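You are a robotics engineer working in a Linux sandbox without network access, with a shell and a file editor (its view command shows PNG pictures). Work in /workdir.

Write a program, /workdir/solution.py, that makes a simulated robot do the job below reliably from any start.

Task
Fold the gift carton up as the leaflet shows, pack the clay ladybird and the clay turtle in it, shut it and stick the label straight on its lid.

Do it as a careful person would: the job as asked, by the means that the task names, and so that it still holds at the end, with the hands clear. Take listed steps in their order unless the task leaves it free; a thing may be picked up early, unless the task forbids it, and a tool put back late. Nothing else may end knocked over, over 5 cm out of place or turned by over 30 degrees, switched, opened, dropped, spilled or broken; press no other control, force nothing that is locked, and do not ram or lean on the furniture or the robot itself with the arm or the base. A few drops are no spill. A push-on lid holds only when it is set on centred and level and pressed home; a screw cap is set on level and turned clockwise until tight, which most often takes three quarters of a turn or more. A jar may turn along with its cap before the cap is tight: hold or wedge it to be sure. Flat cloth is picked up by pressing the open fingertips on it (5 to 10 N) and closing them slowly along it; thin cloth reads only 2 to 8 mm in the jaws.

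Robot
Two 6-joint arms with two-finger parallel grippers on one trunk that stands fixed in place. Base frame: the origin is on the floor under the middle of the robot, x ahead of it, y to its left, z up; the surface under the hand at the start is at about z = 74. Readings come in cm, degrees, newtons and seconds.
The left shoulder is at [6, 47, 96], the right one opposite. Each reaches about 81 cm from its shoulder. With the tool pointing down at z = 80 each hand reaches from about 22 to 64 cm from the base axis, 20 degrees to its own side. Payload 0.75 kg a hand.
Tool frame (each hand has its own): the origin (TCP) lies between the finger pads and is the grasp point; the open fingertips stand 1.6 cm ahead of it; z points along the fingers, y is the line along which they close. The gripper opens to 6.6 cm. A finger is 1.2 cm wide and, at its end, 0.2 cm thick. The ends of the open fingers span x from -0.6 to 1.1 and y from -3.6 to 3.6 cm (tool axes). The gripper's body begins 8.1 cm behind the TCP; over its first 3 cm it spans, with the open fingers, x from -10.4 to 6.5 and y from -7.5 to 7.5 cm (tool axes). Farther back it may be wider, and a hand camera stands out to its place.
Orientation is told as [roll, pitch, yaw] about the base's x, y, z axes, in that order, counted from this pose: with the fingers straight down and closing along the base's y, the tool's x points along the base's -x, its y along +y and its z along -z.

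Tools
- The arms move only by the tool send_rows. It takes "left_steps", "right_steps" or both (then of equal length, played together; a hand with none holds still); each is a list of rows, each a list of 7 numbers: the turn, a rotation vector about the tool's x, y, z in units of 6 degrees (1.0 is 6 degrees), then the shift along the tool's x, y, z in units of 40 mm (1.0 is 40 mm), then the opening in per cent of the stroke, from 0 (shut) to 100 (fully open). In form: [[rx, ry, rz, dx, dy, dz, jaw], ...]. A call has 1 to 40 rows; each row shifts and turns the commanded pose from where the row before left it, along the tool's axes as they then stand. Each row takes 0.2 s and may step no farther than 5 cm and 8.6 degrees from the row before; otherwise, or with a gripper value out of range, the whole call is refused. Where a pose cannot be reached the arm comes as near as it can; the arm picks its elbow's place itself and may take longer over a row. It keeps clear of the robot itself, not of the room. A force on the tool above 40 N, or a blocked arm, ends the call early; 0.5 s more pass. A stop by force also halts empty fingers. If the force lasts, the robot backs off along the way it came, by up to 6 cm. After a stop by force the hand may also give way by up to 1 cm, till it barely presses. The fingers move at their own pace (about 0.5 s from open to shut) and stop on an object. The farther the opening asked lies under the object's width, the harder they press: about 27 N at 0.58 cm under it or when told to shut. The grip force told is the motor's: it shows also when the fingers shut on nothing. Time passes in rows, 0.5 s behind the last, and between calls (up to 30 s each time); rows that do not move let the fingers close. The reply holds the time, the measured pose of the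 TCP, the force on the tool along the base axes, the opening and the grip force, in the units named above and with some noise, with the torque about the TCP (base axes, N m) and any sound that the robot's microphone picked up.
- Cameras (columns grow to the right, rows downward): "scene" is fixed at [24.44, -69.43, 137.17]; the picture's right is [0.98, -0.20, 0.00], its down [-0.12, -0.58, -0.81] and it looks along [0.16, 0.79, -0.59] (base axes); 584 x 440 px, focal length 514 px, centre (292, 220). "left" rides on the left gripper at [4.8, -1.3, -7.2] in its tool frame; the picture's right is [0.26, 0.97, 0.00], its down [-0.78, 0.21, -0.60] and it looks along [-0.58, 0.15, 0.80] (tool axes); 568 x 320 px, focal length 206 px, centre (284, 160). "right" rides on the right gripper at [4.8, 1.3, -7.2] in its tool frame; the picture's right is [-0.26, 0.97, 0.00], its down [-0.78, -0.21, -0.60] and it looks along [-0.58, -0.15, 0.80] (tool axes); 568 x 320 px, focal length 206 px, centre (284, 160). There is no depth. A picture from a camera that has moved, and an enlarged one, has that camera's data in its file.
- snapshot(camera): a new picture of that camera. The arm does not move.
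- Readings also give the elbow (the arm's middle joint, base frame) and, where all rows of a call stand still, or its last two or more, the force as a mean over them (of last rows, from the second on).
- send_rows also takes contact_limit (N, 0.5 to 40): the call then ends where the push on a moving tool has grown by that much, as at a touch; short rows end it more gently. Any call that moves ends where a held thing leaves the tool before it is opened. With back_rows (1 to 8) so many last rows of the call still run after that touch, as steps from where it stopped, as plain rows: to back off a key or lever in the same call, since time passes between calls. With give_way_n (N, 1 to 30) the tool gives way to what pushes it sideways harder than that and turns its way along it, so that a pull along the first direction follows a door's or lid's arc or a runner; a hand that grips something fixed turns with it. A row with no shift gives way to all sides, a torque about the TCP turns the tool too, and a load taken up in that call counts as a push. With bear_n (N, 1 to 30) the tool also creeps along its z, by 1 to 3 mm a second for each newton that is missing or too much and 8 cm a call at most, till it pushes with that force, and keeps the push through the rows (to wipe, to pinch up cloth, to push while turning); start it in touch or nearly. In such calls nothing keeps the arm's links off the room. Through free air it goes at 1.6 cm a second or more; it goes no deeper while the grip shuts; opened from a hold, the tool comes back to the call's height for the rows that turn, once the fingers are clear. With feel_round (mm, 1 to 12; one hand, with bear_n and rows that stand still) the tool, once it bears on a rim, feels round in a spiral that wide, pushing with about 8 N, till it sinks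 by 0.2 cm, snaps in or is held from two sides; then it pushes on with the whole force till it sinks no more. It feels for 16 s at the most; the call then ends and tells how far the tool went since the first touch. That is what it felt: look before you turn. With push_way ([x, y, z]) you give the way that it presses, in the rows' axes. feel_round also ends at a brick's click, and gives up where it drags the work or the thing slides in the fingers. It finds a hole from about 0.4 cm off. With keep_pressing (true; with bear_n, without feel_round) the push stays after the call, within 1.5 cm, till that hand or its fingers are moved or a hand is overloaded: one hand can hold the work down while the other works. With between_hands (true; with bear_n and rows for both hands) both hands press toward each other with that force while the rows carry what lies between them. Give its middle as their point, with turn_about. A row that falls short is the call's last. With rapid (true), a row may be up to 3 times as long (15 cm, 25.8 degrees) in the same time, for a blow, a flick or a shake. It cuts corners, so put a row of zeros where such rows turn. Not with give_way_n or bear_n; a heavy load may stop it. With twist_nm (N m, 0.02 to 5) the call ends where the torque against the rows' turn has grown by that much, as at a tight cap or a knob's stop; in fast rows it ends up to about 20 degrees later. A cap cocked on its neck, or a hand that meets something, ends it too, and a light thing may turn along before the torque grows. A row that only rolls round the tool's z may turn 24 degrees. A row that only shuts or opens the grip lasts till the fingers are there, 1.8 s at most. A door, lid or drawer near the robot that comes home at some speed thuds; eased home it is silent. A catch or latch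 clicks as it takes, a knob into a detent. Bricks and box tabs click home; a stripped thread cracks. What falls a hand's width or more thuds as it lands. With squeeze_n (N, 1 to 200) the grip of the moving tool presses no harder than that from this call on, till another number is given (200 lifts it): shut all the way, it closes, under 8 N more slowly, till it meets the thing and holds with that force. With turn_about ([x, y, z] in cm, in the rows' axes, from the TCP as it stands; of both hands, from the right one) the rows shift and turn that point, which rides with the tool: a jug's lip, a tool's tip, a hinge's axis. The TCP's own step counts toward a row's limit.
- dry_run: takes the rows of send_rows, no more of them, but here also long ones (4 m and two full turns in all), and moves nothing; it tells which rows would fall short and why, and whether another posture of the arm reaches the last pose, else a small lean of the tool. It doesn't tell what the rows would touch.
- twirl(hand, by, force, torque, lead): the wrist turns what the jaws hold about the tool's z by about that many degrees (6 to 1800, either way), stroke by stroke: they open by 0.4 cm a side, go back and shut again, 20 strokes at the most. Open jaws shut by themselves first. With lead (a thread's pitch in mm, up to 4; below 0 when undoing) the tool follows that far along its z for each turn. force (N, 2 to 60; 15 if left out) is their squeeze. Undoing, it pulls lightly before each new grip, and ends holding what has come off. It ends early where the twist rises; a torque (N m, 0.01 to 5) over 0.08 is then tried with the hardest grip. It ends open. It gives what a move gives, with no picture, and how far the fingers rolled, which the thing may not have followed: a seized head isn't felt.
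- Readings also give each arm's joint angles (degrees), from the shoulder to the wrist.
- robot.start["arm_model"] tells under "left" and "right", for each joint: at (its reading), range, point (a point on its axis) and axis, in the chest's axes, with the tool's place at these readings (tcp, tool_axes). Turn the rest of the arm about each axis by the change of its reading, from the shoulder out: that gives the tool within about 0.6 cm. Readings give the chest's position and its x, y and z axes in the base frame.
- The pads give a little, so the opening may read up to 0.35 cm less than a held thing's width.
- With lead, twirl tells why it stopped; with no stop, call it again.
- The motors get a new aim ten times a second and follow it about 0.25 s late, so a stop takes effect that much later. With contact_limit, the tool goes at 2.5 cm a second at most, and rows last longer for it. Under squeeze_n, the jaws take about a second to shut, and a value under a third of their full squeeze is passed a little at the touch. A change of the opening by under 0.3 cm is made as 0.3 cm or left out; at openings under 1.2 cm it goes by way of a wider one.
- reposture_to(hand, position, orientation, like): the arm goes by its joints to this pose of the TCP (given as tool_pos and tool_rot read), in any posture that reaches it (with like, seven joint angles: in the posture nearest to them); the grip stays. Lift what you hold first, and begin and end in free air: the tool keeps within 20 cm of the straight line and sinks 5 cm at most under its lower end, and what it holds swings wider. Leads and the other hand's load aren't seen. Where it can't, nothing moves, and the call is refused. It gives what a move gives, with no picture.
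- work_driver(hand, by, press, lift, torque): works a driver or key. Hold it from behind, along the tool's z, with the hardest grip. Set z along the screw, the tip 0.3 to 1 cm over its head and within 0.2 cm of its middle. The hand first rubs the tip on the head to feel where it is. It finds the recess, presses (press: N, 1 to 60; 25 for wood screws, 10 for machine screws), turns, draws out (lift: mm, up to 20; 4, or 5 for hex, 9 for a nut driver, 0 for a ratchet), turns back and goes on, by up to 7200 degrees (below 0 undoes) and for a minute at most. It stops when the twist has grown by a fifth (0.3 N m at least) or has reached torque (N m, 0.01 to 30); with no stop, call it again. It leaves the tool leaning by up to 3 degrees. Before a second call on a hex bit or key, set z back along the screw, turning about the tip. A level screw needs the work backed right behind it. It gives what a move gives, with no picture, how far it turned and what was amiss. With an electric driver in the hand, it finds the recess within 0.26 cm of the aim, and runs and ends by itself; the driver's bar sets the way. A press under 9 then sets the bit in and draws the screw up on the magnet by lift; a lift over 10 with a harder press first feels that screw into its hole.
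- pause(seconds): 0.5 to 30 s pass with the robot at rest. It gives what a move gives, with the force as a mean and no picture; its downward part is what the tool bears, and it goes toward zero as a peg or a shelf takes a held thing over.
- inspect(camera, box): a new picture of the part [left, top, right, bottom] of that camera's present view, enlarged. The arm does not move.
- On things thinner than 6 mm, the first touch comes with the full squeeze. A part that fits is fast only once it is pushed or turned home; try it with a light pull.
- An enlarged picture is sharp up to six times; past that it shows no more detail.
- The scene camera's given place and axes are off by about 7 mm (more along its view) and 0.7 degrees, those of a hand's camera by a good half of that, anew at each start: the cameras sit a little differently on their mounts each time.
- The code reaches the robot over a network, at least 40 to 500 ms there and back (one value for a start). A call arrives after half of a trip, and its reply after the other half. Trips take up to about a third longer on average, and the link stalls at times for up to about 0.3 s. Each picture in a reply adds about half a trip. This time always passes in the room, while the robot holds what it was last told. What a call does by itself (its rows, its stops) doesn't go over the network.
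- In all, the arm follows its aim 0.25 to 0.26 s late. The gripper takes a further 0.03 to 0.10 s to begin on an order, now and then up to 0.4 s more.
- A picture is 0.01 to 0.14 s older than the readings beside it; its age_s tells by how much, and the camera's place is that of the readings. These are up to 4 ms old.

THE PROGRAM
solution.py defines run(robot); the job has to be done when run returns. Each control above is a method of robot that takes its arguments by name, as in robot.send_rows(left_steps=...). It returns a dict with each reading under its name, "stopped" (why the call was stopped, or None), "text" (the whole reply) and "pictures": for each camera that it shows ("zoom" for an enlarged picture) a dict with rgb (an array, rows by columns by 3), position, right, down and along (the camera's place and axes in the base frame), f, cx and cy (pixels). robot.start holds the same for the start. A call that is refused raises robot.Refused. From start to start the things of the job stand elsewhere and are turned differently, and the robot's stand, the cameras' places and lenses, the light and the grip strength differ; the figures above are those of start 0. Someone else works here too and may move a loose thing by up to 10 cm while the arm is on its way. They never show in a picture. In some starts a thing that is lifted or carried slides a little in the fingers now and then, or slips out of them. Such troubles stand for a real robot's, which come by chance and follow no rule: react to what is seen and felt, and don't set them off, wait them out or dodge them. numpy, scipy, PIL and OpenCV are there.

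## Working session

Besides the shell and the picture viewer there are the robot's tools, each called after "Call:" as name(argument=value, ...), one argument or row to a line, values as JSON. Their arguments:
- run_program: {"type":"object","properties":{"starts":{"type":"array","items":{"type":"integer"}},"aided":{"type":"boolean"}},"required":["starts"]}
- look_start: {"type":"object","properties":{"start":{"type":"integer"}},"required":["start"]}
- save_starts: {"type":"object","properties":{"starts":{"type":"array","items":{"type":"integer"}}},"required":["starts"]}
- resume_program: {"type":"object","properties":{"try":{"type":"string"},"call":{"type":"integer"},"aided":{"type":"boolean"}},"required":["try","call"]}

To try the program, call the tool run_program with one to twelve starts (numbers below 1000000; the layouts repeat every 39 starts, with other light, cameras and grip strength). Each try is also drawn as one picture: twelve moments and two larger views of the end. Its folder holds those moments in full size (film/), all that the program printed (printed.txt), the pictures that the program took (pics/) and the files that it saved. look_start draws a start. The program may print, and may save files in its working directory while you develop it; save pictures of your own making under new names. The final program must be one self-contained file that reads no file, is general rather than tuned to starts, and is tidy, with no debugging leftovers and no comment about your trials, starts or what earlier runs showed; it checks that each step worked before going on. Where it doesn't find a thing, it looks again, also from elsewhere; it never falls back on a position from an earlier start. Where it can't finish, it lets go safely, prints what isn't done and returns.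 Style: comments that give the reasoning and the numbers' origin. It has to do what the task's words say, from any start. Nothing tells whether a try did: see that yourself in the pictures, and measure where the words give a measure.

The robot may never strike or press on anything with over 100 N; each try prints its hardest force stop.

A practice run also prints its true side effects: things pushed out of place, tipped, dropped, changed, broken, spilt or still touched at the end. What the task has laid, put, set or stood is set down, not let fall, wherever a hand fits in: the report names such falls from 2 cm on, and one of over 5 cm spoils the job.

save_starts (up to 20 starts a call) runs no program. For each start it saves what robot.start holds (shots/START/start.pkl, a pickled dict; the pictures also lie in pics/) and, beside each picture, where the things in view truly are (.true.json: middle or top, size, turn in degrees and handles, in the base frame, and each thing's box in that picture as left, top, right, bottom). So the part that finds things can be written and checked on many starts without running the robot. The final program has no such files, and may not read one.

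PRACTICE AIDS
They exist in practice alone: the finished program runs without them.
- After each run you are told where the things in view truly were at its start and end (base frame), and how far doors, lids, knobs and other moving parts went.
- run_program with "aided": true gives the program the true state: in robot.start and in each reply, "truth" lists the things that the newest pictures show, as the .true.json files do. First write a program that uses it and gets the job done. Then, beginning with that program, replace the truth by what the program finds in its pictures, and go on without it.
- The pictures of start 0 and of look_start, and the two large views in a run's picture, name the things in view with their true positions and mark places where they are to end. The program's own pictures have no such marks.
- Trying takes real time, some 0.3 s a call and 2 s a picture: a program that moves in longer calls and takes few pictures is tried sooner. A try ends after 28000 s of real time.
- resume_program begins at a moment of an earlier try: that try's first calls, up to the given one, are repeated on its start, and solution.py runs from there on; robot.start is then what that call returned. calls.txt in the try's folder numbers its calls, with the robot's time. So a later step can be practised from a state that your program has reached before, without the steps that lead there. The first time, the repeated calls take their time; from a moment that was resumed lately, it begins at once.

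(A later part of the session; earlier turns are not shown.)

Call:
run_program(
  starts=[114,115,116,117,119,121,123,125,127,129,131,137],
)

```text
start 114: the program ran to its end; ended at 1050 s after 369 calls; force stops 0; side effects: none; picture: runs/081_start114/film.png
truly, at the start (base frame, cm): gift carton middle [34.0, -2.0, 74.7], turned -90.0 degrees; clay ladybird middle [55.4, 20.1, 75.5], turned 11.0 degrees; gift carton inside top [34.4, -2.0, 74.9], turned -90.0 degrees; clay turtle middle [39.9, 32.4, 75.5], turned 98.0 degrees; label middle [44.5, -34.0, 82.1], turned -90.0 degrees; gift carton right outer wall middle [34.0, -13.3, 74.7], turned to 0.0 degrees (shut 90.0, open 0.0); gift carton right wall top middle [34.0, -16.6, 74.7], turned to -0.0 degrees (shut 90.0, open 0.0); gift carton right front ear middle [26.3, -12.1, 74.7], turned to -0.0 degrees (shut 90.0, open 0.0); gift carton right back ear middle [41.7, -12.1, 74.7], turned to 0.0 degrees (shut 90.0, open 0.0); gift carton right inner wall middle [34.0, -19.8, 74.7], turned to -0.0 degrees (shut 90.0, open 0.0); gift carton front wall middle [26.2, -2.0, 74.7], turned to 0.0 degrees (shut 90.0, open 0.0); gift carton back wall middle [41.9, -2.0, 74.7], turned to -0.0 degrees (shut 90.0, open 0.0); gift carton left inner wall middle [34.0, 15.8, 74.7], turned to -0.0 degrees (shut 90.0, open 0.0); gift carton left wall top middle [34.0, 12.6, 74.7], turned to -0.0 degrees (shut 90.0, open 0.0); blue craft board middle [41.5, -2.0, 74.3], turned -90.0 degrees; gift carton left outer wall middle [34.0, 9.3, 74.7], turned to 0.0 degrees (shut 90.0, open 0.0)
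truly, at the end (base frame, cm): gift carton inside top [38.4, 5.8, 74.9], turned -77.0 degrees; label middle [38.4, 3.7, 80.6], turned -76.0 degrees; gift carton lid middle [38.0, 5.7, 80.4], turned to 91.5 degrees (shut 90.0, open 0.0); gift carton left wall top middle [36.2, 13.5, 80.6], turned to 94.2 degrees (shut 90.0, open 0.0); gift carton right wall top middle [39.9, -2.1, 80.6], turned to 94.0 degrees (shut 90.0, open 0.0); gift carton back wall middle [42.7, 6.8, 77.7], turned to 91.3 degrees (shut 90.0, open 0.0); gift carton right lid wing middle [39.7, -0.9, 78.3], turned to 101.2 degrees (shut 90.0, open 0.0); gift carton front wall middle [33.2, 4.6, 77.7], turned to 89.2 degrees (shut 90.0, open 0.0); gift carton left inner wall middle [36.2, 13.1, 77.7], turned to 85.1 degrees (shut 90.0, open 0.0); gift carton right inner wall middle [39.8, -1.7, 77.7], turned to 85.3 degrees (shut 90.0, open 0.0); gift carton right outer wall middle [40.0, -2.4, 77.7], turned to 89.6 degrees (shut 90.0, open 0.0); blue craft board middle [41.4, -1.9, 74.3], turned -90.0 degrees; label feeder middle [49.1, -34.0, 78.3], turned -90.0 degrees; leaflet middle [74.5, -2.0, 87.3], turned -90.0 degrees
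truly, parts that move: gift carton right outer wall turns from 90 (shut) to 0 (open) degrees: 0 at the start, -4.6 to 90.4 on the way, 89.6 at the end; gift carton right wall top turns from 90 (shut) to 0 (open) degrees: -0 at the start, -0 to 95.6 on the way, 94 at the end; gift carton right front ear turns from 90 (shut) to 0 (open) degrees: -0 at the start, -1.3 to 172 on the way, 89.4 at the end; gift carton right back ear turns from 90 (shut) to 0 (open) degrees: 0 at the start, -1.6 to 172 on the way, 89.9 at the end; gift carton right inner wall turns from 90 (shut) to 0 (open) degrees: -0 at the start, -0 to 109 on the way, 85.3 at the end; gift carton front wall turns from 90 (shut) to 0 (open) degrees: 0 at the start, 0 to 141.5 on the way, 89.2 at the end; gift carton back wall turns from 90 (shut) to 0 (open) degrees: -0 at the start, -0 to 136.5 on the way, 91.3 at the end; gift carton left inner wall turns from 90 (shut) to 0 (open) degrees: -0 at the start, -0.2 to 109.5 on the way, 85.1 at the end
Done.

start 115: the program ran to its end; ended at 1059 s after 380 calls; force stops 0; side effects: none; picture: runs/081_start115/film.png
truly, at the start (base frame, cm): gift carton middle [34.0, -2.0, 74.7], turned -90.0 degrees; clay ladybird middle [48.5, 23.0, 75.5], turned 95.0 degrees; gift carton inside top [34.4, -2.0, 74.9], turned -90.0 degrees; clay turtle middle [36.9, 35.3, 75.5], turned 6.0 degrees; label middle [44.5, -34.0, 82.1], turned -90.0 degrees; gift carton right outer wall middle [34.0, -13.3, 74.7], turned to 0.0 degrees (shut 90.0, open 0.0); gift carton right wall top middle [34.0, -16.6, 74.7], turned to -0.0 degrees (shut 90.0, open 0.0); gift carton right front ear middle [26.3, -12.1, 74.7], turned to -0.0 degrees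 (shut 90.0, open 0.0); gift carton right inner wall middle [34.0, -19.8, 74.7], turned to -0.0 degrees (shut 90.0, open 0.0); gift carton right back ear middle [41.7, -12.1, 74.7], turned to 0.0 degrees (shut 90.0, open 0.0); gift carton front wall middle [26.2, -2.0, 74.7], turned to 0.0 degrees (shut 90.0, open 0.0); gift carton back wall middle [41.9, -2.0, 74.7], turned to -0.0 degrees (shut 90.0, open 0.0); blue craft board middle [41.5, -2.0, 74.3], turned -90.0 degrees; gift carton right lid wing middle [49.5, -11.3, 74.7], turned to 0.0 degrees (shut 90.0, open 0.0); gift carton left front ear middle [26.3, 8.1, 74.7], turned to -0.0 degrees (shut 90.0, open 0.0); gift carton lid middle [49.5, -2.0, 74.7], turned to -0.0 degrees (shut 90.0, open 0.0)
truly, at the end (base frame, cm): gift carton inside top [38.3, 5.5, 74.9], turned -80.0 degrees; label middle [38.1, 3.7, 80.6], turned -81.0 degrees; gift carton lid middle [37.9, 5.5, 80.4], turned to 91.5 degrees (shut 90.0, open 0.0); gift carton left wall top middle [36.5, 13.3, 80.6], turned to 93.8 degrees (shut 90.0, open 0.0); gift carton right wall top middle [39.3, -2.4, 80.6], turned to 94.0 degrees (shut 90.0, open 0.0); gift carton back wall middle [42.6, 6.3, 77.7], turned to 91.3 degrees (shut 90.0, open 0.0); gift carton right lid wing middle [39.2, -1.2, 78.3], turned to 101.6 degrees (shut 90.0, open 0.0); gift carton tuck flap middle [33.3, 4.6, 77.6], turned to 88.1 degrees (shut 90.0, open 0.0); gift carton front wall middle [33.0, 4.6, 77.7], turned to 89.1 degrees (shut 90.0, open 0.0); gift carton left inner wall middle [36.5, 13.0, 77.7], turned to 85.5 degrees (shut 90.0, open 0.0); gift carton right inner wall middle [39.2, -2.1, 77.7], turned to 85.3 degrees (shut 90.0, open 0.0); gift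 carton left outer wall middle [36.4, 13.7, 77.7], turned to 89.5 degrees (shut 90.0, open 0.0); gift carton right outer wall middle [39.4, -2.8, 77.7], turned to 89.6 degrees (shut 90.0, open 0.0); blue craft board middle [41.5, -2.0, 74.3], turned -90.0 degrees; label feeder middle [49.1, -34.0, 78.3], turned -90.0 degrees; leaflet middle [76.4, -7.5, 87.3], turned -89.0 degrees
truly, parts that move: gift carton right outer wall turns from 90 (shut) to 0 (open) degrees: 0 at the start, -4.4 to 90.8 on the way, 89.6 at the end; gift carton right wall top turns from 90 (shut) to 0 (open) degrees: -0 at the start, -0 to 95.6 on the way, 94 at the end; gift carton right front ear turns from 90 (shut) to 0 (open) degrees: -0 at the start, -1.3 to 172 on the way, 89.4 at the end; gift carton right inner wall turns from 90 (shut) to 0 (open) degrees: -0 at the start, -0 to 109.3 on the way, 85.3 at the end; gift carton right back ear turns from 90 (shut) to 0 (open) degrees: 0 at the start, -3.3 to 172 on the way, 89.4 at the end; gift carton front wall turns from 90 (shut) to 0 (open) degrees: 0 at the start, 0 to 140.4 on the way, 89.1 at the end; gift carton back wall turns from 90 (shut) to 0 (open) degrees: -0 at the start, -0 to 137.3 on the way, 91.3 at the end; gift carton right lid wing turns from 90 (shut) to 0 (open) degrees: 0 at the start, -2.3 to 172 on the way, 101.6 at the end
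Done.

start 116: the program ran to its end; ended at 1011 s after 415 calls; force stops 0; side effects: none; picture: runs/081_start116/film.png
truly, at the start (base frame, cm): gift carton middle [29.0, 8.0, 74.7], turned -90.0 degrees; clay ladybird middle [43.3, 28.2, 75.5], turned -81.0 degrees; gift carton inside top [29.4, 8.0, 74.9], turned -90.0 degrees; clay turtle middle [50.4, 37.4, 75.5], turned 12.0 degrees; label middle [39.5, -24.0, 82.1], turned -90.0 degrees; gift carton left inner wall middle [29.0, 25.8, 74.7], turned to -0.0 degrees (shut 90.0, open 0.0); gift carton left wall top middle [29.0, 22.6, 74.7], turned to -0.0 degrees (shut 90.0, open 0.0); gift carton left outer wall middle [29.0, 19.3, 74.7], turned to 0.0 degrees (shut 90.0, open 0.0); gift carton left back ear middle [36.7, 18.1, 74.7], turned to 0.0 degrees (shut 90.0, open 0.0); gift carton left lid wing middle [44.5, 17.3, 74.7], turned to 0.0 degrees (shut 90.0, open 0.0); gift carton left front ear middle [21.3, 18.1, 74.7], turned to -0.0 degrees (shut 90.0, open 0.0); gift carton right wall top middle [29.0, -6.6, 74.7], turned to -0.0 degrees (shut 90.0, open 0.0); gift carton right outer wall middle [29.0, -3.3, 74.7], turned to 0.0 degrees (shut 90.0, open 0.0); gift carton right inner wall middle [29.0, -9.8, 74.7], turned to -0.0 degrees (shut 90.0, open 0.0); gift carton back wall middle [36.9, 8.0, 74.7], turned to -0.0 degrees (shut 90.0, open 0.0); gift carton right front ear middle [21.3, -2.1, 74.7], turned to -0.0 degrees (shut 90.0, open 0.0)
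truly, at the end (base frame, cm): gift carton inside top [39.4, 10.1, 74.9], turned -80.0 degrees; label middle [39.3, 8.0, 80.6], turned -79.0 degrees; gift carton lid middle [39.0, 10.0, 80.4], turned to 91.5 degrees (shut 90.0, open 0.0); gift carton left wall top middle [37.6, 17.9, 80.6], turned to 94.3 degrees (shut 90.0, open 0.0); gift carton right wall top middle [40.4, 2.1, 80.6], turned to 94.0 degrees (shut 90.0, open 0.0); gift carton back wall middle [43.8, 10.9, 77.7], turned to 91.3 degrees (shut 90.0, open 0.0); gift carton left lid wing middle [37.9, 16.8, 78.3], turned to 100.5 degrees (shut 90.0, open 0.0); gift carton right lid wing middle [40.4, 3.3, 78.3], turned to 100.2 degrees (shut 90.0, open 0.0); gift carton tuck flap middle [34.4, 9.2, 77.6], turned to 88.1 degrees (shut 90.0, open 0.0); gift carton front wall middle [34.1, 9.1, 77.7], turned to 89.2 degrees (shut 90.0, open 0.0); gift carton left inner wall middle [37.7, 17.5, 77.7], turned to 84.9 degrees (shut 90.0, open 0.0); gift carton right inner wall middle [40.4, 2.5, 77.7], turned to 85.3 degrees (shut 90.0, open 0.0); gift carton left outer wall middle [37.5, 18.2, 77.7], turned to 89.6 degrees (shut 90.0, open 0.0); gift carton right outer wall middle [40.5, 1.8, 77.7], turned to 89.6 degrees (shut 90.0, open 0.0); blue craft board middle [36.4, 8.0, 74.3], turned -90.0 degrees; label feeder middle [44.1, -24.0, 78.3], turned -90.0 degrees
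truly, parts that move: gift carton left inner wall turns from 90 (shut) to 0 (open) degrees: -0 at the start, -0.8 to 109.3 on the way, 84.9 at the end; gift carton left wall top turns from 90 (shut) to 0 (open) degrees: -0 at the start, -1.2 to 97.9 on the way, 94.3 at the end; gift carton left outer wall turns from 90 (shut) to 0 (open) degrees: 0 at the start, -3.5 to 90 on the way, 89.6 at the end; gift carton left back ear turns from 90 (shut) to 0 (open) degrees: 0 at the start, -1.3 to 172 on the way, 89.4 at the end; gift carton left lid wing turns from 90 (shut) to 0 (open) degrees: 0 at the start, -6.5 to 172 on the way, 100.5 at the end; gift carton left front ear turns from 90 (shut) to 0 (open) degrees: -0 at the start, -8.7 to 172 on the way, 89.4 at the end; gift carton right wall top turns from 90 (shut) to 0 (open) degrees: -0 at the start, -0 to 95.7 on the way, 94 at the end; gift carton right outer wall turns from 90 (shut) to 0 (open) degrees: 0 at the start, -5.1 to 90.4 on the way, 89.6 at the end
Done.

start 117: the program ran to its end; ended at 909 s after 368 calls; force stops 0; side effects: none; picture: runs/081_start117/film.png
truly, at the start (base frame, cm): gift carton middle [28.6, 1.7, 74.7], turned -90.0 degrees; clay ladybird middle [40.0, 39.9, 75.5], turned 72.0 degrees; gift carton inside top [29.0, 1.7, 74.9], turned -90.0 degrees; clay turtle middle [25.7, 32.9, 75.5], turned 55.0 degrees; label middle [39.0, -30.4, 82.1], turned -90.0 degrees; gift carton left inner wall middle [28.7, 19.4, 74.7], turned to -0.0 degrees (shut 90.0, open 0.0); gift carton left wall top middle [28.7, 16.2, 74.7], turned to -0.0 degrees (shut 90.0, open 0.0); gift carton left back ear middle [36.4, 11.7, 74.7], turned to 0.0 degrees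 (shut 90.0, open 0.0); gift carton left lid wing middle [44.2, 10.9, 74.7], turned to 0.0 degrees (shut 90.0, open 0.0); gift carton left outer wall middle [28.7, 13.0, 74.7], turned to 0.0 degrees (shut 90.0, open 0.0); gift carton right outer wall middle [28.6, -9.6, 74.7], turned to 0.0 degrees (shut 90.0, open 0.0); gift carton right front ear middle [20.9, -8.4, 74.7], turned to -0.0 degrees (shut 90.0, open 0.0); gift carton right wall top middle [28.6, -12.9, 74.7], turned to -0.0 degrees (shut 90.0, open 0.0); gift carton front wall middle [20.8, 1.7, 74.7], turned to 0.0 degrees (shut 90.0, open 0.0); gift carton right back ear middle [36.3, -8.5, 74.7], turned to 0.0 degrees (shut 90.0, open 0.0); gift carton back wall middle [36.5, 1.6, 74.7], turned to -0.0 degrees (shut 90.0, open 0.0)
truly, at the end (base frame, cm): gift carton inside top [39.0, 5.3, 74.9], turned -79.0 degrees; label middle [39.0, 3.1, 80.6], turned -80.0 degrees; gift carton lid middle [38.6, 5.2, 80.4], turned to 91.5 degrees (shut 90.0, open 0.0); gift carton left wall top middle [37.0, 13.1, 80.6], turned to 94.2 degrees (shut 90.0, open 0.0); gift carton right wall top middle [40.1, -2.6, 80.6], turned to 94.0 degrees (shut 90.0, open 0.0); gift carton back wall middle [43.3, 6.2, 77.7], turned to 91.3 degrees (shut 90.0, open 0.0); gift carton right lid wing middle [40.0, -1.4, 78.3], turned to 100.5 degrees (shut 90.0, open 0.0); gift carton tuck flap middle [34.0, 4.3, 77.6], turned to 88.1 degrees (shut 90.0, open 0.0); gift carton front wall middle [33.7, 4.3, 77.7], turned to 89.1 degrees (shut 90.0, open 0.0); gift carton left inner wall middle [37.1, 12.7, 77.7], turned to 85.1 degrees (shut 90.0, open 0.0); gift carton right inner wall middle [40.1, -2.3, 77.7], turned to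 85.3 degrees (shut 90.0, open 0.0); gift carton right outer wall middle [40.2, -3.0, 77.7], turned to 89.6 degrees (shut 90.0, open 0.0); blue craft board middle [36.1, 1.7, 74.3], turned -90.0 degrees; label feeder middle [43.6, -30.4, 78.3], turned -90.0 degrees; leaflet middle [70.5, -4.7, 87.3], turned -88.0 degrees
truly, parts that move: gift carton left inner wall turns from 90 (shut) to 0 (open) degrees: -0 at the start, -0.1 to 105.9 on the way, 85.1 at the end; gift carton left wall top turns from 90 (shut) to 0 (open) degrees: -0 at the start, -0.1 to 98.8 on the way, 94.2 at the end; gift carton left back ear turns from 90 (shut) to 0 (open) degrees: 0 at the start, -1.5 to 172 on the way, 89.4 at the end; gift carton left lid wing turns from 90 (shut) to 0 (open) degrees: 0 at the start, -3.4 to 172 on the way, 100.8 at the end; gift carton left outer wall turns from 90 (shut) to 0 (open) degrees: 0 at the start, -1.9 to 90.4 on the way, 89.6 at the end; gift carton right outer wall turns from 90 (shut) to 0 (open) degrees: 0 at the start, -5.3 to 90.4 on the way, 89.6 at the end; gift carton right front ear turns from 90 (shut) to 0 (open) degrees: -0 at the start, -1.3 to 172 on the way, 89.9 at the end; gift carton right wall top turns from 90 (shut) to 0 (open) degrees: -0 at the start, -0 to 95.6 on the way, 94 at the end
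Done.

start 119: the program ran to its end; ended at 926 s after 381 calls; force stops 0; side effects: none; picture: runs/081_start119/film.png
truly, at the start (base frame, cm): gift carton middle [33.2, -2.0, 74.7], turned -90.0 degrees; clay ladybird middle [47.2, 24.2, 75.5], turned 162.0 degrees; gift carton inside top [33.6, -2.0, 74.9], turned -90.0 degrees; clay turtle middle [36.4, 30.0, 75.5], turned 124.0 degrees; label middle [43.5, -34.1, 82.1], turned -90.0 degrees; gift carton right outer wall middle [33.1, -13.3, 74.7], turned to 0.0 degrees (shut 90.0, open 0.0); gift carton right wall top middle [33.1, -16.6, 74.7], turned to -0.0 degrees (shut 90.0, open 0.0); gift carton right back ear middle [40.8, -12.2, 74.7], turned to 0.0 degrees (shut 90.0, open 0.0); gift carton right front ear middle [25.4, -12.1, 74.7], turned to -0.0 degrees (shut 90.0, open 0.0); gift carton back wall middle [41.0, -2.1, 74.7], turned to -0.0 degrees (shut 90.0, open 0.0); gift carton front wall middle [25.4, -2.0, 74.7], turned to 0.0 degrees (shut 90.0, open 0.0); gift carton right inner wall middle [33.1, -19.8, 74.7], turned to -0.0 degrees (shut 90.0, open 0.0); blue craft board middle [40.7, -2.1, 74.3], turned -90.0 degrees; gift carton right lid wing middle [48.6, -11.5, 74.7], turned to 0.0 degrees (shut 90.0, open 0.0); gift carton lid middle [48.7, -2.1, 74.7], turned to -0.0 degrees (shut 90.0, open 0.0); gift carton left outer wall middle [33.2, 9.3, 74.7], turned to 0.0 degrees (shut 90.0, open 0.0)
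truly, at the end (base frame, cm): gift carton inside top [38.9, 4.9, 74.9], turned -80.0 degrees; label middle [38.8, 2.8, 80.6], turned -80.0 degrees; gift carton lid middle [38.5, 4.9, 80.4], turned to 91.5 degrees (shut 90.0, open 0.0); gift carton right wall top middle [39.9, -3.0, 80.6], turned to 93.9 degrees (shut 90.0, open 0.0); gift carton left wall top middle [37.1, 12.8, 80.6], turned to 93.9 degrees (shut 90.0, open 0.0); gift carton back wall middle [43.3, 5.7, 77.7], turned to 91.3 degrees (shut 90.0, open 0.0); gift carton right lid wing middle [39.8, -1.8, 78.3], turned to 100.8 degrees (shut 90.0, open 0.0); gift carton tuck flap middle [33.9, 4.1, 77.6], turned to 88.1 degrees (shut 90.0, open 0.0); gift carton front wall middle [33.6, 4.0, 77.7], turned to 89.1 degrees (shut 90.0, open 0.0); gift carton right inner wall middle [39.8, -2.6, 77.7], turned to 85.4 degrees (shut 90.0, open 0.0); gift carton left inner wall middle [37.2, 12.4, 77.7], turned to 85.4 degrees (shut 90.0, open 0.0); gift carton right outer wall middle [39.9, -3.4, 77.7], turned to 89.6 degrees (shut 90.0, open 0.0); blue craft board middle [40.6, -2.0, 74.3], turned -90.0 degrees; label feeder middle [48.0, -34.1, 78.3], turned -90.0 degrees; leaflet middle [76.5, 1.0, 87.3], turned -89.0 degrees
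truly, parts that move: gift carton right outer wall turns from 90 (shut) to 0 (open) degrees: 0 at the start, -4.7 to 90.5 on the way, 89.6 at the end; gift carton right wall top turns from 90 (shut) to 0 (open) degrees: -0 at the start, -0 to 95.6 on the way, 93.9 at the end; gift carton right back ear turns from 90 (shut) to 0 (open) degrees: 0 at the start, -4.5 to 172 on the way, 89.6 at the end; gift carton right front ear turns from 90 (shut) to 0 (open) degrees: -0 at the start, -1.2 to 172 on the way, 89.6 at the end; gift carton back wall turns from 90 (shut) to 0 (open) degrees: -0 at the start, -0 to 137.9 on the way, 91.3 at the end; gift carton front wall turns from 90 (shut) to 0 (open) degrees: 0 at the start, 0 to 140.3 on the way, 89.1 at the end; gift carton right inner wall turns from 90 (shut) to 0 (open) degrees: -0 at the start, -0 to 109.3 on the way, 85.4 at the end; gift carton right lid wing turns from 90 (shut) to 0 (open) degrees: 0 at the start, -1.4 to 172 on the way, 100.8 at the end
Done.

start 121: the program ran to its end; ended at 965 s after 372 calls; force stops 0; side effects: none; picture: runs/081_start121/film.png
truly, at the start (base frame, cm): gift carton middle [33.6, 15.4, 74.7], turned -91.0 degrees; clay ladybird middle [46.3, 38.0, 75.5], turned 106.0 degrees; gift carton inside top [34.0, 15.3, 74.9], turned -91.0 degrees; clay turtle middle [39.0, 53.6, 75.5], turned -89.0 degrees; label middle [43.8, -16.8, 82.1], turned -91.0 degrees; gift carton right front ear middle [25.8, 5.3, 74.7], turned to -0.0 degrees (shut 90.0, open 0.0); gift carton right outer wall middle [33.5, 4.1, 74.7], turned to 0.0 degrees (shut 90.0, open 0.0); gift carton right wall top middle [33.4, 0.8, 74.7], turned to -0.0 degrees (shut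 90.0, open 0.0); gift carton right inner wall middle [33.4, -2.4, 74.7], turned to -0.0 degrees (shut 90.0, open 0.0); gift carton front wall middle [25.8, 15.4, 74.7], turned to 0.0 degrees (shut 90.0, open 0.0); gift carton right back ear middle [41.2, 5.1, 74.7], turned to 0.0 degrees (shut 90.0, open 0.0); gift carton back wall middle [41.5, 15.3, 74.7], turned to -0.0 degrees (shut 90.0, open 0.0); blue craft board middle [41.1, 15.3, 74.3], turned -91.0 degrees; gift carton left inner wall middle [33.8, 33.1, 74.7], turned to -0.0 degrees (shut 90.0, open 0.0); gift carton left front ear middle [26.0, 25.6, 74.7], turned to -0.0 degrees (shut 90.0, open 0.0); gift carton left wall top middle [33.8, 29.9, 74.7], turned to -0.0 degrees (shut 90.0, open 0.0)
truly, at the end (base frame, cm): gift carton inside top [38.3, 13.1, 74.9], turned -76.0 degrees; label middle [38.3, 11.0, 80.6], turned -77.0 degrees; gift carton lid middle [37.9, 13.0, 80.4], turned to 91.5 degrees (shut 90.0, open 0.0); gift carton left wall top middle [36.0, 20.8, 80.6], turned to 94.1 degrees (shut 90.0, open 0.0); gift carton right wall top middle [39.8, 5.2, 80.6], turned to 94.1 degrees (shut 90.0, open 0.0); gift carton back wall middle [42.6, 14.2, 77.7], turned to 91.3 degrees (shut 90.0, open 0.0); gift carton right lid wing middle [39.6, 6.5, 78.3], turned to 100.7 degrees (shut 90.0, open 0.0); gift carton front wall middle [33.1, 11.9, 77.7], turned to 89.1 degrees (shut 90.0, open 0.0); gift carton left inner wall middle [36.1, 20.5, 77.7], turned to 85.2 degrees (shut 90.0, open 0.0); gift carton right inner wall middle [39.7, 5.6, 77.7], turned to 85.2 degrees (shut 90.0, open 0.0); gift carton left outer wall middle [35.9, 21.2, 77.7], turned to 89.6 degrees (shut 90.0, open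 0.0); gift carton right outer wall middle [39.9, 4.9, 77.7], turned to 89.6 degrees (shut 90.0, open 0.0); blue craft board middle [41.0, 15.3, 74.3], turned -91.0 degrees; label feeder middle [48.3, -16.9, 78.3], turned -90.0 degrees; leaflet middle [75.8, 8.7, 87.3], turned -87.0 degrees
truly, parts that move: gift carton right front ear turns from 90 (shut) to 0 (open) degrees: -0 at the start, -1.3 to 172 on the way, 89.9 at the end; gift carton right outer wall turns from 90 (shut) to 0 (open) degrees: 0 at the start, -6 to 90.4 on the way, 89.6 at the end; gift carton right wall top turns from 90 (shut) to 0 (open) degrees: -0 at the start, -0 to 95.7 on the way, 94.1 at the end; gift carton right inner wall turns from 90 (shut) to 0 (open) degrees: -0 at the start, -0 to 109.2 on the way, 85.2 at the end; gift carton front wall turns from 90 (shut) to 0 (open) degrees: 0 at the start, 0 to 139.8 on the way, 89.1 at the end; gift carton right back ear turns from 90 (shut) to 0 (open) degrees: 0 at the start, -5 to 172 on the way, 89.9 at the end; gift carton back wall turns from 90 (shut) to 0 (open) degrees: -0 at the start, -0 to 138.1 on the way, 91.3 at the end; gift carton left inner wall turns from 90 (shut) to 0 (open) degrees: -0 at the start, -0.2 to 108.9 on the way, 85.2 at the end
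Done.

start 123: the program ran to its end; ended at 965 s after 365 calls; force stops 0; side effects: none; picture: runs/081_start123/film.png
truly, at the start (base frame, cm): gift carton middle [33.3, 1.5, 74.7], turned -91.0 degrees; clay ladybird middle [50.2, 31.4, 75.5], turned 91.0 degrees; gift carton inside top [33.7, 1.5, 74.9], turned -91.0 degrees; clay turtle middle [44.6, 20.6, 75.5], turned 161.0 degrees; label middle [43.6, -30.6, 82.1], turned -91.0 degrees; gift carton left wall top middle [33.5, 16.1, 74.7], turned to -0.0 degrees (shut 90.0, open 0.0); gift carton left inner wall middle [33.5, 19.3, 74.7], turned to -0.0 degrees (shut 90.0, open 0.0); gift carton left outer wall middle [33.4, 12.8, 74.7], turned to 0.0 degrees (shut 90.0, open 0.0); gift carton left back ear middle [41.1, 11.6, 74.7], turned to 0.0 degrees (shut 90.0, open 0.0); gift carton left front ear middle [25.7, 11.7, 74.7], turned to -0.0 degrees (shut 90.0, open 0.0); gift carton left lid wing middle [48.9, 10.7, 74.7], turned to 0.0 degrees (shut 90.0, open 0.0); gift carton right outer wall middle [33.2, -9.8, 74.7], turned to 0.0 degrees (shut 90.0, open 0.0); gift carton right wall top middle [33.2, -13.0, 74.7], turned to -0.0 degrees (shut 90.0, open 0.0); gift carton right back ear middle [40.9, -8.6, 74.7], turned to 0.0 degrees (shut 90.0, open 0.0); gift carton right inner wall middle [33.2, -16.2, 74.7], turned to -0.0 degrees (shut 90.0, open 0.0); gift carton back wall middle [41.2, 1.5, 74.7], turned to -0.0 degrees (shut 90.0, open 0.0)
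truly, at the end (base frame, cm): gift carton inside top [38.6, 5.8, 74.9], turned -76.0 degrees; label middle [38.7, 3.7, 80.6], turned -76.0 degrees; gift carton lid middle [38.3, 5.7, 80.4], turned to 91.5 degrees (shut 90.0, open 0.0); gift carton left wall top middle [36.3, 13.5, 80.6], turned to 94.3 degrees (shut 90.0, open 0.0); gift carton right wall top middle [40.2, -2.1, 80.6], turned to 93.6 degrees (shut 90.0, open 0.0); gift carton back wall middle [43.0, 6.9, 77.7], turned to 91.3 degrees (shut 90.0, open 0.0); gift carton left lid wing middle [36.8, 12.3, 78.3], turned to 100.7 degrees (shut 90.0, open 0.0); gift carton right lid wing middle [40.0, -0.8, 78.3], turned to 102.1 degrees (shut 90.0, open 0.0); gift carton tuck flap middle [33.8, 4.6, 77.6], turned to 88.1 degrees (shut 90.0, open 0.0); gift carton front wall middle [33.5, 4.5, 77.7], turned to 89.1 degrees (shut 90.0, open 0.0); gift carton left inner wall middle [36.4, 13.1, 77.7], turned to 85.0 degrees (shut 90.0, open 0.0); gift carton right inner wall middle [40.1, -1.7, 77.7], turned to 85.7 degrees (shut 90.0, open 0.0); gift carton left outer wall middle [36.2, 13.8, 77.7], turned to 89.6 degrees (shut 90.0, open 0.0); gift carton right outer wall middle [40.3, -2.4, 77.7], turned to 89.6 degrees (shut 90.0, open 0.0); blue craft board middle [40.8, 1.5, 74.3], turned -91.0 degrees; label feeder middle [48.1, -30.6, 78.3], turned -91.0 degrees
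truly, parts that move: gift carton left wall top turns from 90 (shut) to 0 (open) degrees: -0 at the start, -0 to 98.6 on the way, 94.3 at the end; gift carton left inner wall turns from 90 (shut) to 0 (open) degrees: -0 at the start, -0 to 109.4 on the way, 85 at the end; gift carton left outer wall turns from 90 (shut) to 0 (open) degrees: 0 at the start, -1.4 to 90.5 on the way, 89.6 at the end; gift carton left back ear turns from 90 (shut) to 0 (open) degrees: 0 at the start, -1.3 to 172 on the way, 89.4 at the end; gift carton left front ear turns from 90 (shut) to 0 (open) degrees: -0 at the start, -9 to 172 on the way, 89.4 at the end; gift carton left lid wing turns from 90 (shut) to 0 (open) degrees: 0 at the start, -4.2 to 172 on the way, 100.7 at the end; gift carton right outer wall turns from 90 (shut) to 0 (open) degrees: 0 at the start, -5.1 to 91.2 on the way, 89.6 at the end; gift carton right wall top turns from 90 (shut) to 0 (open) degrees: -0 at the start, -0 to 95.3 on the way, 93.6 at the end
Done.

start 125: the program ran to its end; ended at 1038 s after 374 calls; force stops 0; side effects: none; picture: runs/081_start125/film.png
truly, at the start (base frame, cm): gift carton middle [33.7, 5.8, 74.7], turned -90.0 degrees; clay ladybird middle [53.0, 28.3, 75.5], turned 159.0 degrees; gift carton inside top [34.1, 5.8, 74.9], turned -90.0 degrees; clay turtle middle [42.0, 32.2, 75.5], turned -28.0 degrees; label middle [44.3, -26.2, 82.1], turned -90.0 degrees; gift carton right outer wall middle [33.7, -5.5, 74.7], turned to 0.0 degrees (shut 90.0, open 0.0); gift carton right wall top middle [33.7, -8.8, 74.7], turned to -0.0 degrees (shut 90.0, open 0.0); gift carton right back ear middle [41.4, -4.3, 74.7], turned to 0.0 degrees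 (shut 90.0, open 0.0); gift carton right inner wall middle [33.7, -12.0, 74.7], turned to -0.0 degrees (shut 90.0, open 0.0); gift carton right front ear middle [26.0, -4.4, 74.7], turned to -0.0 degrees (shut 90.0, open 0.0); gift carton back wall middle [41.5, 5.8, 74.7], turned to -0.0 degrees (shut 90.0, open 0.0); blue craft board middle [41.2, 5.8, 74.3], turned -90.0 degrees; gift carton front wall middle [25.8, 5.8, 74.7], turned to 0.0 degrees (shut 90.0, open 0.0); gift carton right lid wing middle [49.2, -3.5, 74.7], turned to 0.0 degrees (shut 90.0, open 0.0); gift carton lid middle [49.2, 5.8, 74.7], turned to -0.0 degrees (shut 90.0, open 0.0); gift carton left back ear middle [41.3, 15.9, 74.7], turned to 0.0 degrees (shut 90.0, open 0.0)
truly, at the end (base frame, cm): label middle [38.3, 5.9, 80.6], turned -80.0 degrees; gift carton lid middle [37.8, 8.0, 80.4], turned to 91.5 degrees (shut 90.0, open 0.0); gift carton right wall top middle [39.4, 0.1, 80.6], turned to 93.6 degrees (shut 90.0, open 0.0); gift carton left wall top middle [36.2, 15.9, 80.6], turned to 93.9 degrees (shut 90.0, open 0.0); gift carton back wall middle [42.6, 9.0, 77.7], turned to 91.3 degrees (shut 90.0, open 0.0); gift carton right lid wing middle [39.3, 1.4, 78.3], turned to 101.5 degrees (shut 90.0, open 0.0); gift carton tuck flap middle [33.3, 7.1, 77.6], turned to 88.1 degrees (shut 90.0, open 0.0); gift carton front wall middle [33.0, 7.0, 77.7], turned to 89.1 degrees (shut 90.0, open 0.0); gift carton right inner wall middle [39.3, 0.5, 77.7], turned to 85.7 degrees (shut 90.0, open 0.0); gift carton left inner wall middle [36.3, 15.5, 77.7], turned to 85.4 degrees (shut 90.0, open 0.0); gift carton right outer wall middle [39.5, -0.2, 77.7], turned to 89.6 degrees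 (shut 90.0, open 0.0); blue craft board middle [41.1, 5.8, 74.3], turned -90.0 degrees; label feeder middle [48.8, -26.2, 78.3], turned -90.0 degrees; leaflet middle [76.1, 1.8, 87.3], turned -89.0 degrees
truly, parts that move: gift carton right outer wall turns from 90 (shut) to 0 (open) degrees: 0 at the start, -4.7 to 90.3 on the way, 89.6 at the end; gift carton right wall top turns from 90 (shut) to 0 (open) degrees: -0 at the start, -0 to 95.7 on the way, 93.6 at the end; gift carton right back ear turns from 90 (shut) to 0 (open) degrees: 0 at the start, -0.8 to 172 on the way, 90 at the end; gift carton right inner wall turns from 90 (shut) to 0 (open) degrees: -0 at the start, -0 to 109.5 on the way, 85.7 at the end; gift carton right front ear turns from 90 (shut) to 0 (open) degrees: -0 at the start, -1.3 to 172 on the way, 90 at the end; gift carton back wall turns from 90 (shut) to 0 (open) degrees: -0 at the start, -0 to 135.8 on the way, 91.3 at the end; gift carton front wall turns from 90 (shut) to 0 (open) degrees: 0 at the start, 0 to 140.3 on the way, 89.1 at the end; gift carton right lid wing turns from 90 (shut) to 0 (open) degrees: 0 at the start, -1.6 to 172 on the way, 101.5 at the end
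Done.

start 127: the program ran to its end; ended at 1041 s after 395 calls; force stops 0; side effects: none; picture: runs/081_start127/film.png
truly, at the start (base frame, cm): gift carton middle [28.4, 1.7, 74.7], turned -90.0 degrees; clay ladybird middle [43.5, 30.1, 75.5], turned 177.0 degrees; gift carton inside top [28.8, 1.7, 74.9], turned -90.0 degrees; clay turtle middle [35.8, 29.7, 75.5], turned 96.0 degrees; label middle [39.2, -30.3, 82.1], turned -90.0 degrees; gift carton left wall top middle [28.3, 16.3, 74.7], turned to -0.0 degrees (shut 90.0, open 0.0); gift carton left inner wall middle [28.3, 19.5, 74.7], turned to -0.0 degrees (shut 90.0, open 0.0); gift carton left outer wall middle [28.4, 13.0, 74.7], turned to 0.0 degrees (shut 90.0, open 0.0); gift carton left back ear middle [36.1, 11.8, 74.7], turned to 0.0 degrees (shut 90.0, open 0.0); gift carton right outer wall middle [28.5, -9.6, 74.7], turned to 0.0 degrees (shut 90.0, open 0.0); gift carton right wall top middle [28.5, -12.9, 74.7], turned to -0.0 degrees (shut 90.0, open 0.0); gift carton right front ear middle [20.8, -8.5, 74.7], turned to -0.0 degrees (shut 90.0, open 0.0); gift carton left front ear middle [20.7, 11.7, 74.7], turned to -0.0 degrees (shut 90.0, open 0.0); gift carton right inner wall middle [28.6, -16.1, 74.7], turned to -0.0 degrees (shut 90.0, open 0.0); gift carton right back ear middle [36.2, -8.4, 74.7], turned to 0.0 degrees (shut 90.0, open 0.0); gift carton left lid wing middle [43.9, 11.1, 74.7], turned to 0.0 degrees (shut 90.0, open 0.0)
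truly, at the end (base frame, cm): gift carton inside top [38.6, 5.5, 74.9], turned -81.0 degrees; label middle [38.7, 3.4, 80.6], turned -81.0 degrees; gift carton lid middle [38.2, 5.5, 80.4], turned to 91.5 degrees (shut 90.0, open 0.0); gift carton left wall top middle [36.9, 13.4, 80.6], turned to 94.1 degrees (shut 90.0, open 0.0); gift carton right wall top middle [39.5, -2.4, 80.6], turned to 94.0 degrees (shut 90.0, open 0.0); gift carton back wall middle [43.0, 6.3, 77.7], turned to 91.3 degrees (shut 90.0, open 0.0); gift carton right lid wing middle [39.4, -1.2, 78.3], turned to 101.1 degrees (shut 90.0, open 0.0); gift carton tuck flap middle [33.6, 4.7, 77.6], turned to 88.1 degrees (shut 90.0, open 0.0); gift carton front wall middle [33.3, 4.7, 77.7], turned to 89.1 degrees (shut 90.0, open 0.0); gift carton left inner wall middle [37.0, 13.0, 77.7], turned to 85.2 degrees (shut 90.0, open 0.0); gift carton right inner wall middle [39.4, -2.1, 77.7], turned to 85.3 degrees (shut 90.0, open 0.0); gift carton left outer wall middle [36.8, 13.7, 77.7], turned to 89.6 degrees (shut 90.0, open 0.0); gift carton right outer wall middle [39.5, -2.8, 77.7], turned to 89.6 degrees (shut 90.0, open 0.0); blue craft board middle [35.9, 1.8, 74.3], turned -90.0 degrees; label feeder middle [43.7, -30.2, 78.3], turned -90.0 degrees; leaflet middle [70.9, 0.5, 87.3], turned -89.0 degrees
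truly, parts that move: gift carton left wall top turns from 90 (shut) to 0 (open) degrees: -0 at the start, -0 to 98.8 on the way, 94.1 at the end; gift carton left inner wall turns from 90 (shut) to 0 (open) degrees: -0 at the start, -0 to 109.2 on the way, 85.2 at the end; gift carton left outer wall turns from 90 (shut) to 0 (open) degrees: 0 at the start, -1.4 to 90.5 on the way, 89.6 at the end; gift carton left back ear turns from 90 (shut) to 0 (open) degrees: 0 at the start, -1.4 to 172 on the way, 89.4 at the end; gift carton right outer wall turns from 90 (shut) to 0 (open) degrees: 0 at the start, -4.9 to 90.5 on the way, 89.6 at the end; gift carton right wall top turns from 90 (shut) to 0 (open) degrees: -0 at the start, -0 to 95.7 on the way, 94 at the end; gift carton right front ear turns from 90 (shut) to 0 (open) degrees: -0 at the start, -1.3 to 172 on the way, 90 at the end; gift carton left front ear turns from 90 (shut) to 0 (open) degrees: -0 at the start, -8.9 to 172 on the way, 89.4 at the end
Done.

start 129: the program ran to its end; ended at 920 s after 379 calls; force stops 0; side effects: none; picture: runs/081_start129/film.png
truly, at the start (base frame, cm): gift carton middle [28.4, 8.7, 74.7], turned -90.0 degrees; clay ladybird middle [38.4, 26.8, 75.5], turned -87.0 degrees; gift carton inside top [28.8, 8.7, 74.9], turned -90.0 degrees; clay turtle middle [47.8, 38.8, 75.5], turned 72.0 degrees; label middle [39.1, -23.2, 82.1], turned -90.0 degrees; gift carton right back ear middle [36.2, -1.4, 74.7], turned to 0.0 degrees (shut 90.0, open 0.0); gift carton right wall top middle [28.5, -5.9, 74.7], turned to -0.0 degrees (shut 90.0, open 0.0); gift carton right outer wall middle [28.5, -2.6, 74.7], turned to 0.0 degrees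 (shut 90.0, open 0.0); gift carton right inner wall middle [28.5, -9.1, 74.7], turned to -0.0 degrees (shut 90.0, open 0.0); gift carton right lid wing middle [44.0, -0.6, 74.7], turned to 0.0 degrees (shut 90.0, open 0.0); gift carton back wall middle [36.3, 8.8, 74.7], turned to -0.0 degrees (shut 90.0, open 0.0); blue craft board middle [35.9, 8.7, 74.3], turned -90.0 degrees; gift carton right front ear middle [20.8, -1.4, 74.7], turned to -0.0 degrees (shut 90.0, open 0.0); label feeder middle [43.6, -23.2, 78.3], turned -90.0 degrees; gift carton lid middle [44.0, 8.8, 74.7], turned to -0.0 degrees (shut 90.0, open 0.0); gift carton left inner wall middle [28.4, 26.5, 74.7], turned to -0.0 degrees (shut 90.0, open 0.0)
truly, at the end (base frame, cm): gift carton inside top [38.5, 10.8, 74.9], turned -79.0 degrees; label middle [38.6, 8.9, 80.6], turned -79.0 degrees; gift carton lid middle [38.1, 10.7, 80.4], turned to 91.5 degrees (shut 90.0, open 0.0); gift carton right wall top middle [39.6, 2.8, 80.6], turned to 93.9 degrees (shut 90.0, open 0.0); gift carton left wall top middle [36.6, 18.6, 80.6], turned to 94.0 degrees (shut 90.0, open 0.0); gift carton back wall middle [42.9, 11.6, 77.7], turned to 91.3 degrees (shut 90.0, open 0.0); gift carton right lid wing middle [39.5, 4.0, 78.3], turned to 100.1 degrees (shut 90.0, open 0.0); gift carton front wall middle [33.3, 9.8, 77.7], turned to 89.2 degrees (shut 90.0, open 0.0); gift carton right inner wall middle [39.5, 3.2, 77.7], turned to 85.4 degrees (shut 90.0, open 0.0); gift carton left inner wall middle [36.7, 18.2, 77.7], turned to 85.3 degrees (shut 90.0, open 0.0); gift carton right outer wall middle [39.7, 2.5, 77.7], turned to 89.6 degrees (shut 90.0, open 0.0); blue craft board middle [35.9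, 8.8, 74.3], turned -90.0 degrees; label feeder middle [43.6, -23.2, 78.3], turned -90.0 degrees; leaflet middle [70.4, 6.1, 87.3], turned -90.0 degrees
truly, parts that move: gift carton right back ear turns from 90 (shut) to 0 (open) degrees: 0 at the start, -1 to 172 on the way, 89.4 at the end; gift carton right wall top turns from 90 (shut) to 0 (open) degrees: -0 at the start, -0 to 95.5 on the way, 93.9 at the end; gift carton right outer wall turns from 90 (shut) to 0 (open) degrees: 0 at the start, -4.9 to 90.7 on the way, 89.6 at the end; gift carton right inner wall turns from 90 (shut) to 0 (open) degrees: -0 at the start, -0 to 110 on the way, 85.4 at the end; gift carton right lid wing turns from 90 (shut) to 0 (open) degrees: 0 at the start, -2.5 to 172 on the way, 100.1 at the end; gift carton back wall turns from 90 (shut) to 0 (open) degrees: -0 at the start, -0 to 136 on the way, 91.3 at the end; gift carton right front ear turns from 90 (shut) to 0 (open) degrees: -0 at the start, -1.3 to 172 on the way, 89.5 at the end; gift carton lid turns from 90 (shut) to 0 (open) degrees: -0 at the start, -9.4 to 91.5 on the way, 91.5 at the end
Done.

start 131: the program ran to its end; ended at 900 s after 364 calls; force stops 0; side effects: none; picture: runs/081_start131/film.png
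truly, at the start (base frame, cm): gift carton middle [34.0, 3.0, 74.7], turned -90.0 degrees; clay ladybird middle [34.9, 42.2, 75.5], turned -45.0 degrees; gift carton inside top [34.4, 3.0, 74.9], turned -90.0 degrees; clay turtle middle [45.7, 24.5, 75.5], turned 156.0 degrees; label middle [44.5, -29.0, 82.1], turned -90.0 degrees; gift carton left inner wall middle [34.0, 20.8, 74.7], turned to -0.0 degrees (shut 90.0, open 0.0); gift carton left wall top middle [34.0, 17.6, 74.7], turned to -0.0 degrees (shut 90.0, open 0.0); gift carton left back ear middle [41.7, 13.1, 74.7], turned to 0.0 degrees (shut 90.0, open 0.0); gift carton left outer wall middle [34.0, 14.3, 74.7], turned to 0.0 degrees (shut 90.0, open 0.0); gift carton right front ear middle [26.3, -7.1, 74.7], turned to -0.0 degrees (shut 90.0, open 0.0); gift carton left lid wing middle [49.5, 12.3, 74.7], turned to 0.0 degrees (shut 90.0, open 0.0); gift carton right outer wall middle [34.0, -8.3, 74.7], turned to 0.0 degrees (shut 90.0, open 0.0); gift carton right wall top middle [34.0, -11.6, 74.7], turned to -0.0 degrees (shut 90.0, open 0.0); gift carton left front ear middle [26.3, 13.1, 74.7], turned to -0.0 degrees (shut 90.0, open 0.0); gift carton right inner wall middle [34.0, -14.8, 74.7], turned to -0.0 degrees (shut 90.0, open 0.0); gift carton front wall middle [26.2, 3.0, 74.7], turned to 0.0 degrees (shut 90.0, open 0.0)
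truly, at the end (base frame, cm): gift carton inside top [38.4, 5.5, 74.9], turned -78.0 degrees; label middle [38.4, 3.4, 80.6], turned -78.0 degrees; gift carton lid middle [38.0, 5.4, 80.4], turned to 91.5 degrees (shut 90.0, open 0.0); gift carton left wall top middle [36.3, 13.2, 80.6], turned to 93.9 degrees (shut 90.0, open 0.0); gift carton right wall top middle [39.7, -2.5, 80.6], turned to 94.1 degrees (shut 90.0, open 0.0); gift carton back wall middle [42.7, 6.4, 77.7], turned to 91.3 degrees (shut 90.0, open 0.0); gift carton right lid wing middle [39.6, -1.3, 78.3], turned to 100.0 degrees (shut 90.0, open 0.0); gift carton tuck flap middle [33.5, 4.4, 77.6], turned to 88.1 degrees (shut 90.0, open 0.0); gift carton front wall middle [33.2, 4.3, 77.7], turned to 89.1 degrees (shut 90.0, open 0.0); gift carton left inner wall middle [36.4, 12.8, 77.7], turned to 85.4 degrees (shut 90.0, open 0.0); gift carton right inner wall middle [39.6, -2.1, 77.7], turned to 85.2 degrees (shut 90.0, open 0.0); gift carton left outer wall middle [36.2, 13.5, 77.7], turned to 89.6 degrees (shut 90.0, open 0.0); gift carton right outer wall middle [39.8, -2.8, 77.7], turned to 89.6 degrees (shut 90.0, open 0.0); blue craft board middle [41.5, 3.0, 74.3], turned -90.0 degrees; label feeder middle [49.1, -29.0, 78.3], turned -90.0 degrees; leaflet middle [74.8, 1.6, 87.3], turned -91.0 degrees
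truly, parts that move: gift carton left inner wall turns from 90 (shut) to 0 (open) degrees: -0 at the start, -0.1 to 109.4 on the way, 85.4 at the end; gift carton left wall top turns from 90 (shut) to 0 (open) degrees: -0 at the start, -0.3 to 98.9 on the way, 93.9 at the end; gift carton left back ear turns from 90 (shut) to 0 (open) degrees: 0 at the start, -1.4 to 172 on the way, 89.5 at the end; gift carton left outer wall turns from 90 (shut) to 0 (open) degrees: 0 at the start, -2.1 to 90.5 on the way, 89.6 at the end; gift carton right front ear turns from 90 (shut) to 0 (open) degrees: -0 at the start, -1.2 to 172 on the way, 89.7 at the end; gift carton left lid wing turns from 90 (shut) to 0 (open) degrees: 0 at the start, -5.1 to 172 on the way, 100 at the end; gift carton right outer wall turns from 90 (shut) to 0 (open) degrees: 0 at the start, -4.7 to 90.7 on the way, 89.6 at the end; gift carton right wall top turns from 90 (shut) to 0 (open) degrees: -0 at the start, -0 to 95.6 on the way, 94.1 at the end
Done.

start 137: the program ran to its end; ended at 1000 s after 358 calls; force stops 0; side effects: none; picture: runs/081_start137/film.png
truly, at the start (base frame, cm): gift carton middle [34.0, 13.0, 74.7], turned -90.0 degrees; clay ladybird middle [51.7, 43.1, 75.5], turned 138.0 degrees; gift carton inside top [34.4, 13.0, 74.9], turned -90.0 degrees; clay turtle middle [37.5, 51.5, 75.5], turned 102.0 degrees; label middle [44.5, -19.0, 82.1], turned -90.0 degrees; gift carton right outer wall middle [34.0, 1.7, 74.7], turned to 0.0 degrees (shut 90.0, open 0.0); gift carton right wall top middle [34.0, -1.6, 74.7], turned to -0.0 degrees (shut 90.0, open 0.0); gift carton right inner wall middle [34.0, -4.8, 74.7], turned to -0.0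 degrees (shut 90.0, open 0.0); gift carton right back ear middle [41.7, 2.9, 74.7], turned to 0.0 degrees (shut 90.0, open 0.0); gift carton right front ear middle [26.3, 2.9, 74.7], turned to -0.0 degrees (shut 90.0, open 0.0); gift carton back wall middle [41.9, 13.0, 74.7], turned to -0.0 degrees (shut 90.0, open 0.0); blue craft board middle [41.5, 13.0, 74.3], turned -90.0 degrees; gift carton front wall middle [26.2, 13.0, 74.7], turned to 0.0 degrees (shut 90.0, open 0.0); gift carton right lid wing middle [49.5, 3.7, 74.7], turned to 0.0 degrees (shut 90.0, open 0.0); gift carton lid middle [49.5, 13.0, 74.7], turned to -0.0 degrees (shut 90.0, open 0.0); gift carton left back ear middle [41.7, 23.1, 74.7], turned to 0.0 degrees (shut 90.0, open 0.0)
truly, at the end (base frame, cm): gift carton inside top [39.9, 12.2, 74.9], turned -77.0 degrees; label middle [39.8, 10.3, 80.6], turned -77.0 degrees; gift carton lid middle [39.5, 12.1, 80.4], turned to 91.5 degrees (shut 90.0, open 0.0); gift carton left wall top middle [37.6, 19.9, 80.6], turned to 94.3 degrees (shut 90.0, open 0.0); gift carton right wall top middle [41.3, 4.3, 80.6], turned to 93.8 degrees (shut 90.0, open 0.0); gift carton back wall middle [44.2, 13.2, 77.7], turned to 91.3 degrees (shut 90.0, open 0.0); gift carton right lid wing middle [41.2, 5.5, 78.3], turned to 101.4 degrees (shut 90.0, open 0.0); gift carton tuck flap middle [35.0, 11.0, 77.6], turned to 88.1 degrees (shut 90.0, open 0.0); gift carton front wall middle [34.7, 10.9, 77.7], turned to 89.1 degrees (shut 90.0, open 0.0); gift carton left inner wall middle [37.7, 19.5, 77.7], turned to 85.0 degrees (shut 90.0, open 0.0); gift carton right inner wall middle [41.2, 4.6, 77.7], turned to 85.5 degrees (shut 90.0, open 0.0);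 gift carton left outer wall middle [37.6, 20.2, 77.7], turned to 89.6 degrees (shut 90.0, open 0.0); gift carton right outer wall middle [41.4, 3.9, 77.7], turned to 89.6 degrees (shut 90.0, open 0.0); blue craft board middle [41.4, 13.0, 74.3], turned -90.0 degrees; label feeder middle [49.1, -19.0, 78.3], turned -90.0 degrees; leaflet middle [76.0, 20.5, 87.3], turned -93.0 degrees
truly, parts that move: gift carton right outer wall turns from 90 (shut) to 0 (open) degrees: 0 at the start, -5.5 to 90.5 on the way, 89.6 at the end; gift carton right wall top turns from 90 (shut) to 0 (open) degrees: -0 at the start, -0 to 95.7 on the way, 93.8 at the end; gift carton right inner wall turns from 90 (shut) to 0 (open) degrees: -0 at the start, -0 to 110 on the way, 85.5 at the end; gift carton right back ear turns from 90 (shut) to 0 (open) degrees: 0 at the start, 0 to 172 on the way, 89.4 at the end; gift carton right front ear turns from 90 (shut) to 0 (open) degrees: -0 at the start, -1.3 to 172 on the way, 90 at the end; gift carton back wall turns from 90 (shut) to 0 (open) degrees: -0 at the start, -0 to 134.8 on the way, 91.3 at the end; gift carton front wall turns from 90 (shut) to 0 (open) degrees: 0 at the start, 0 to 140.5 on the way, 89.1 at the end; gift carton right lid wing turns from 90 (shut) to 0 (open) degrees: 0 at the start, -2.3 to 172 on the way, 101.4 at the end
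Done.
```

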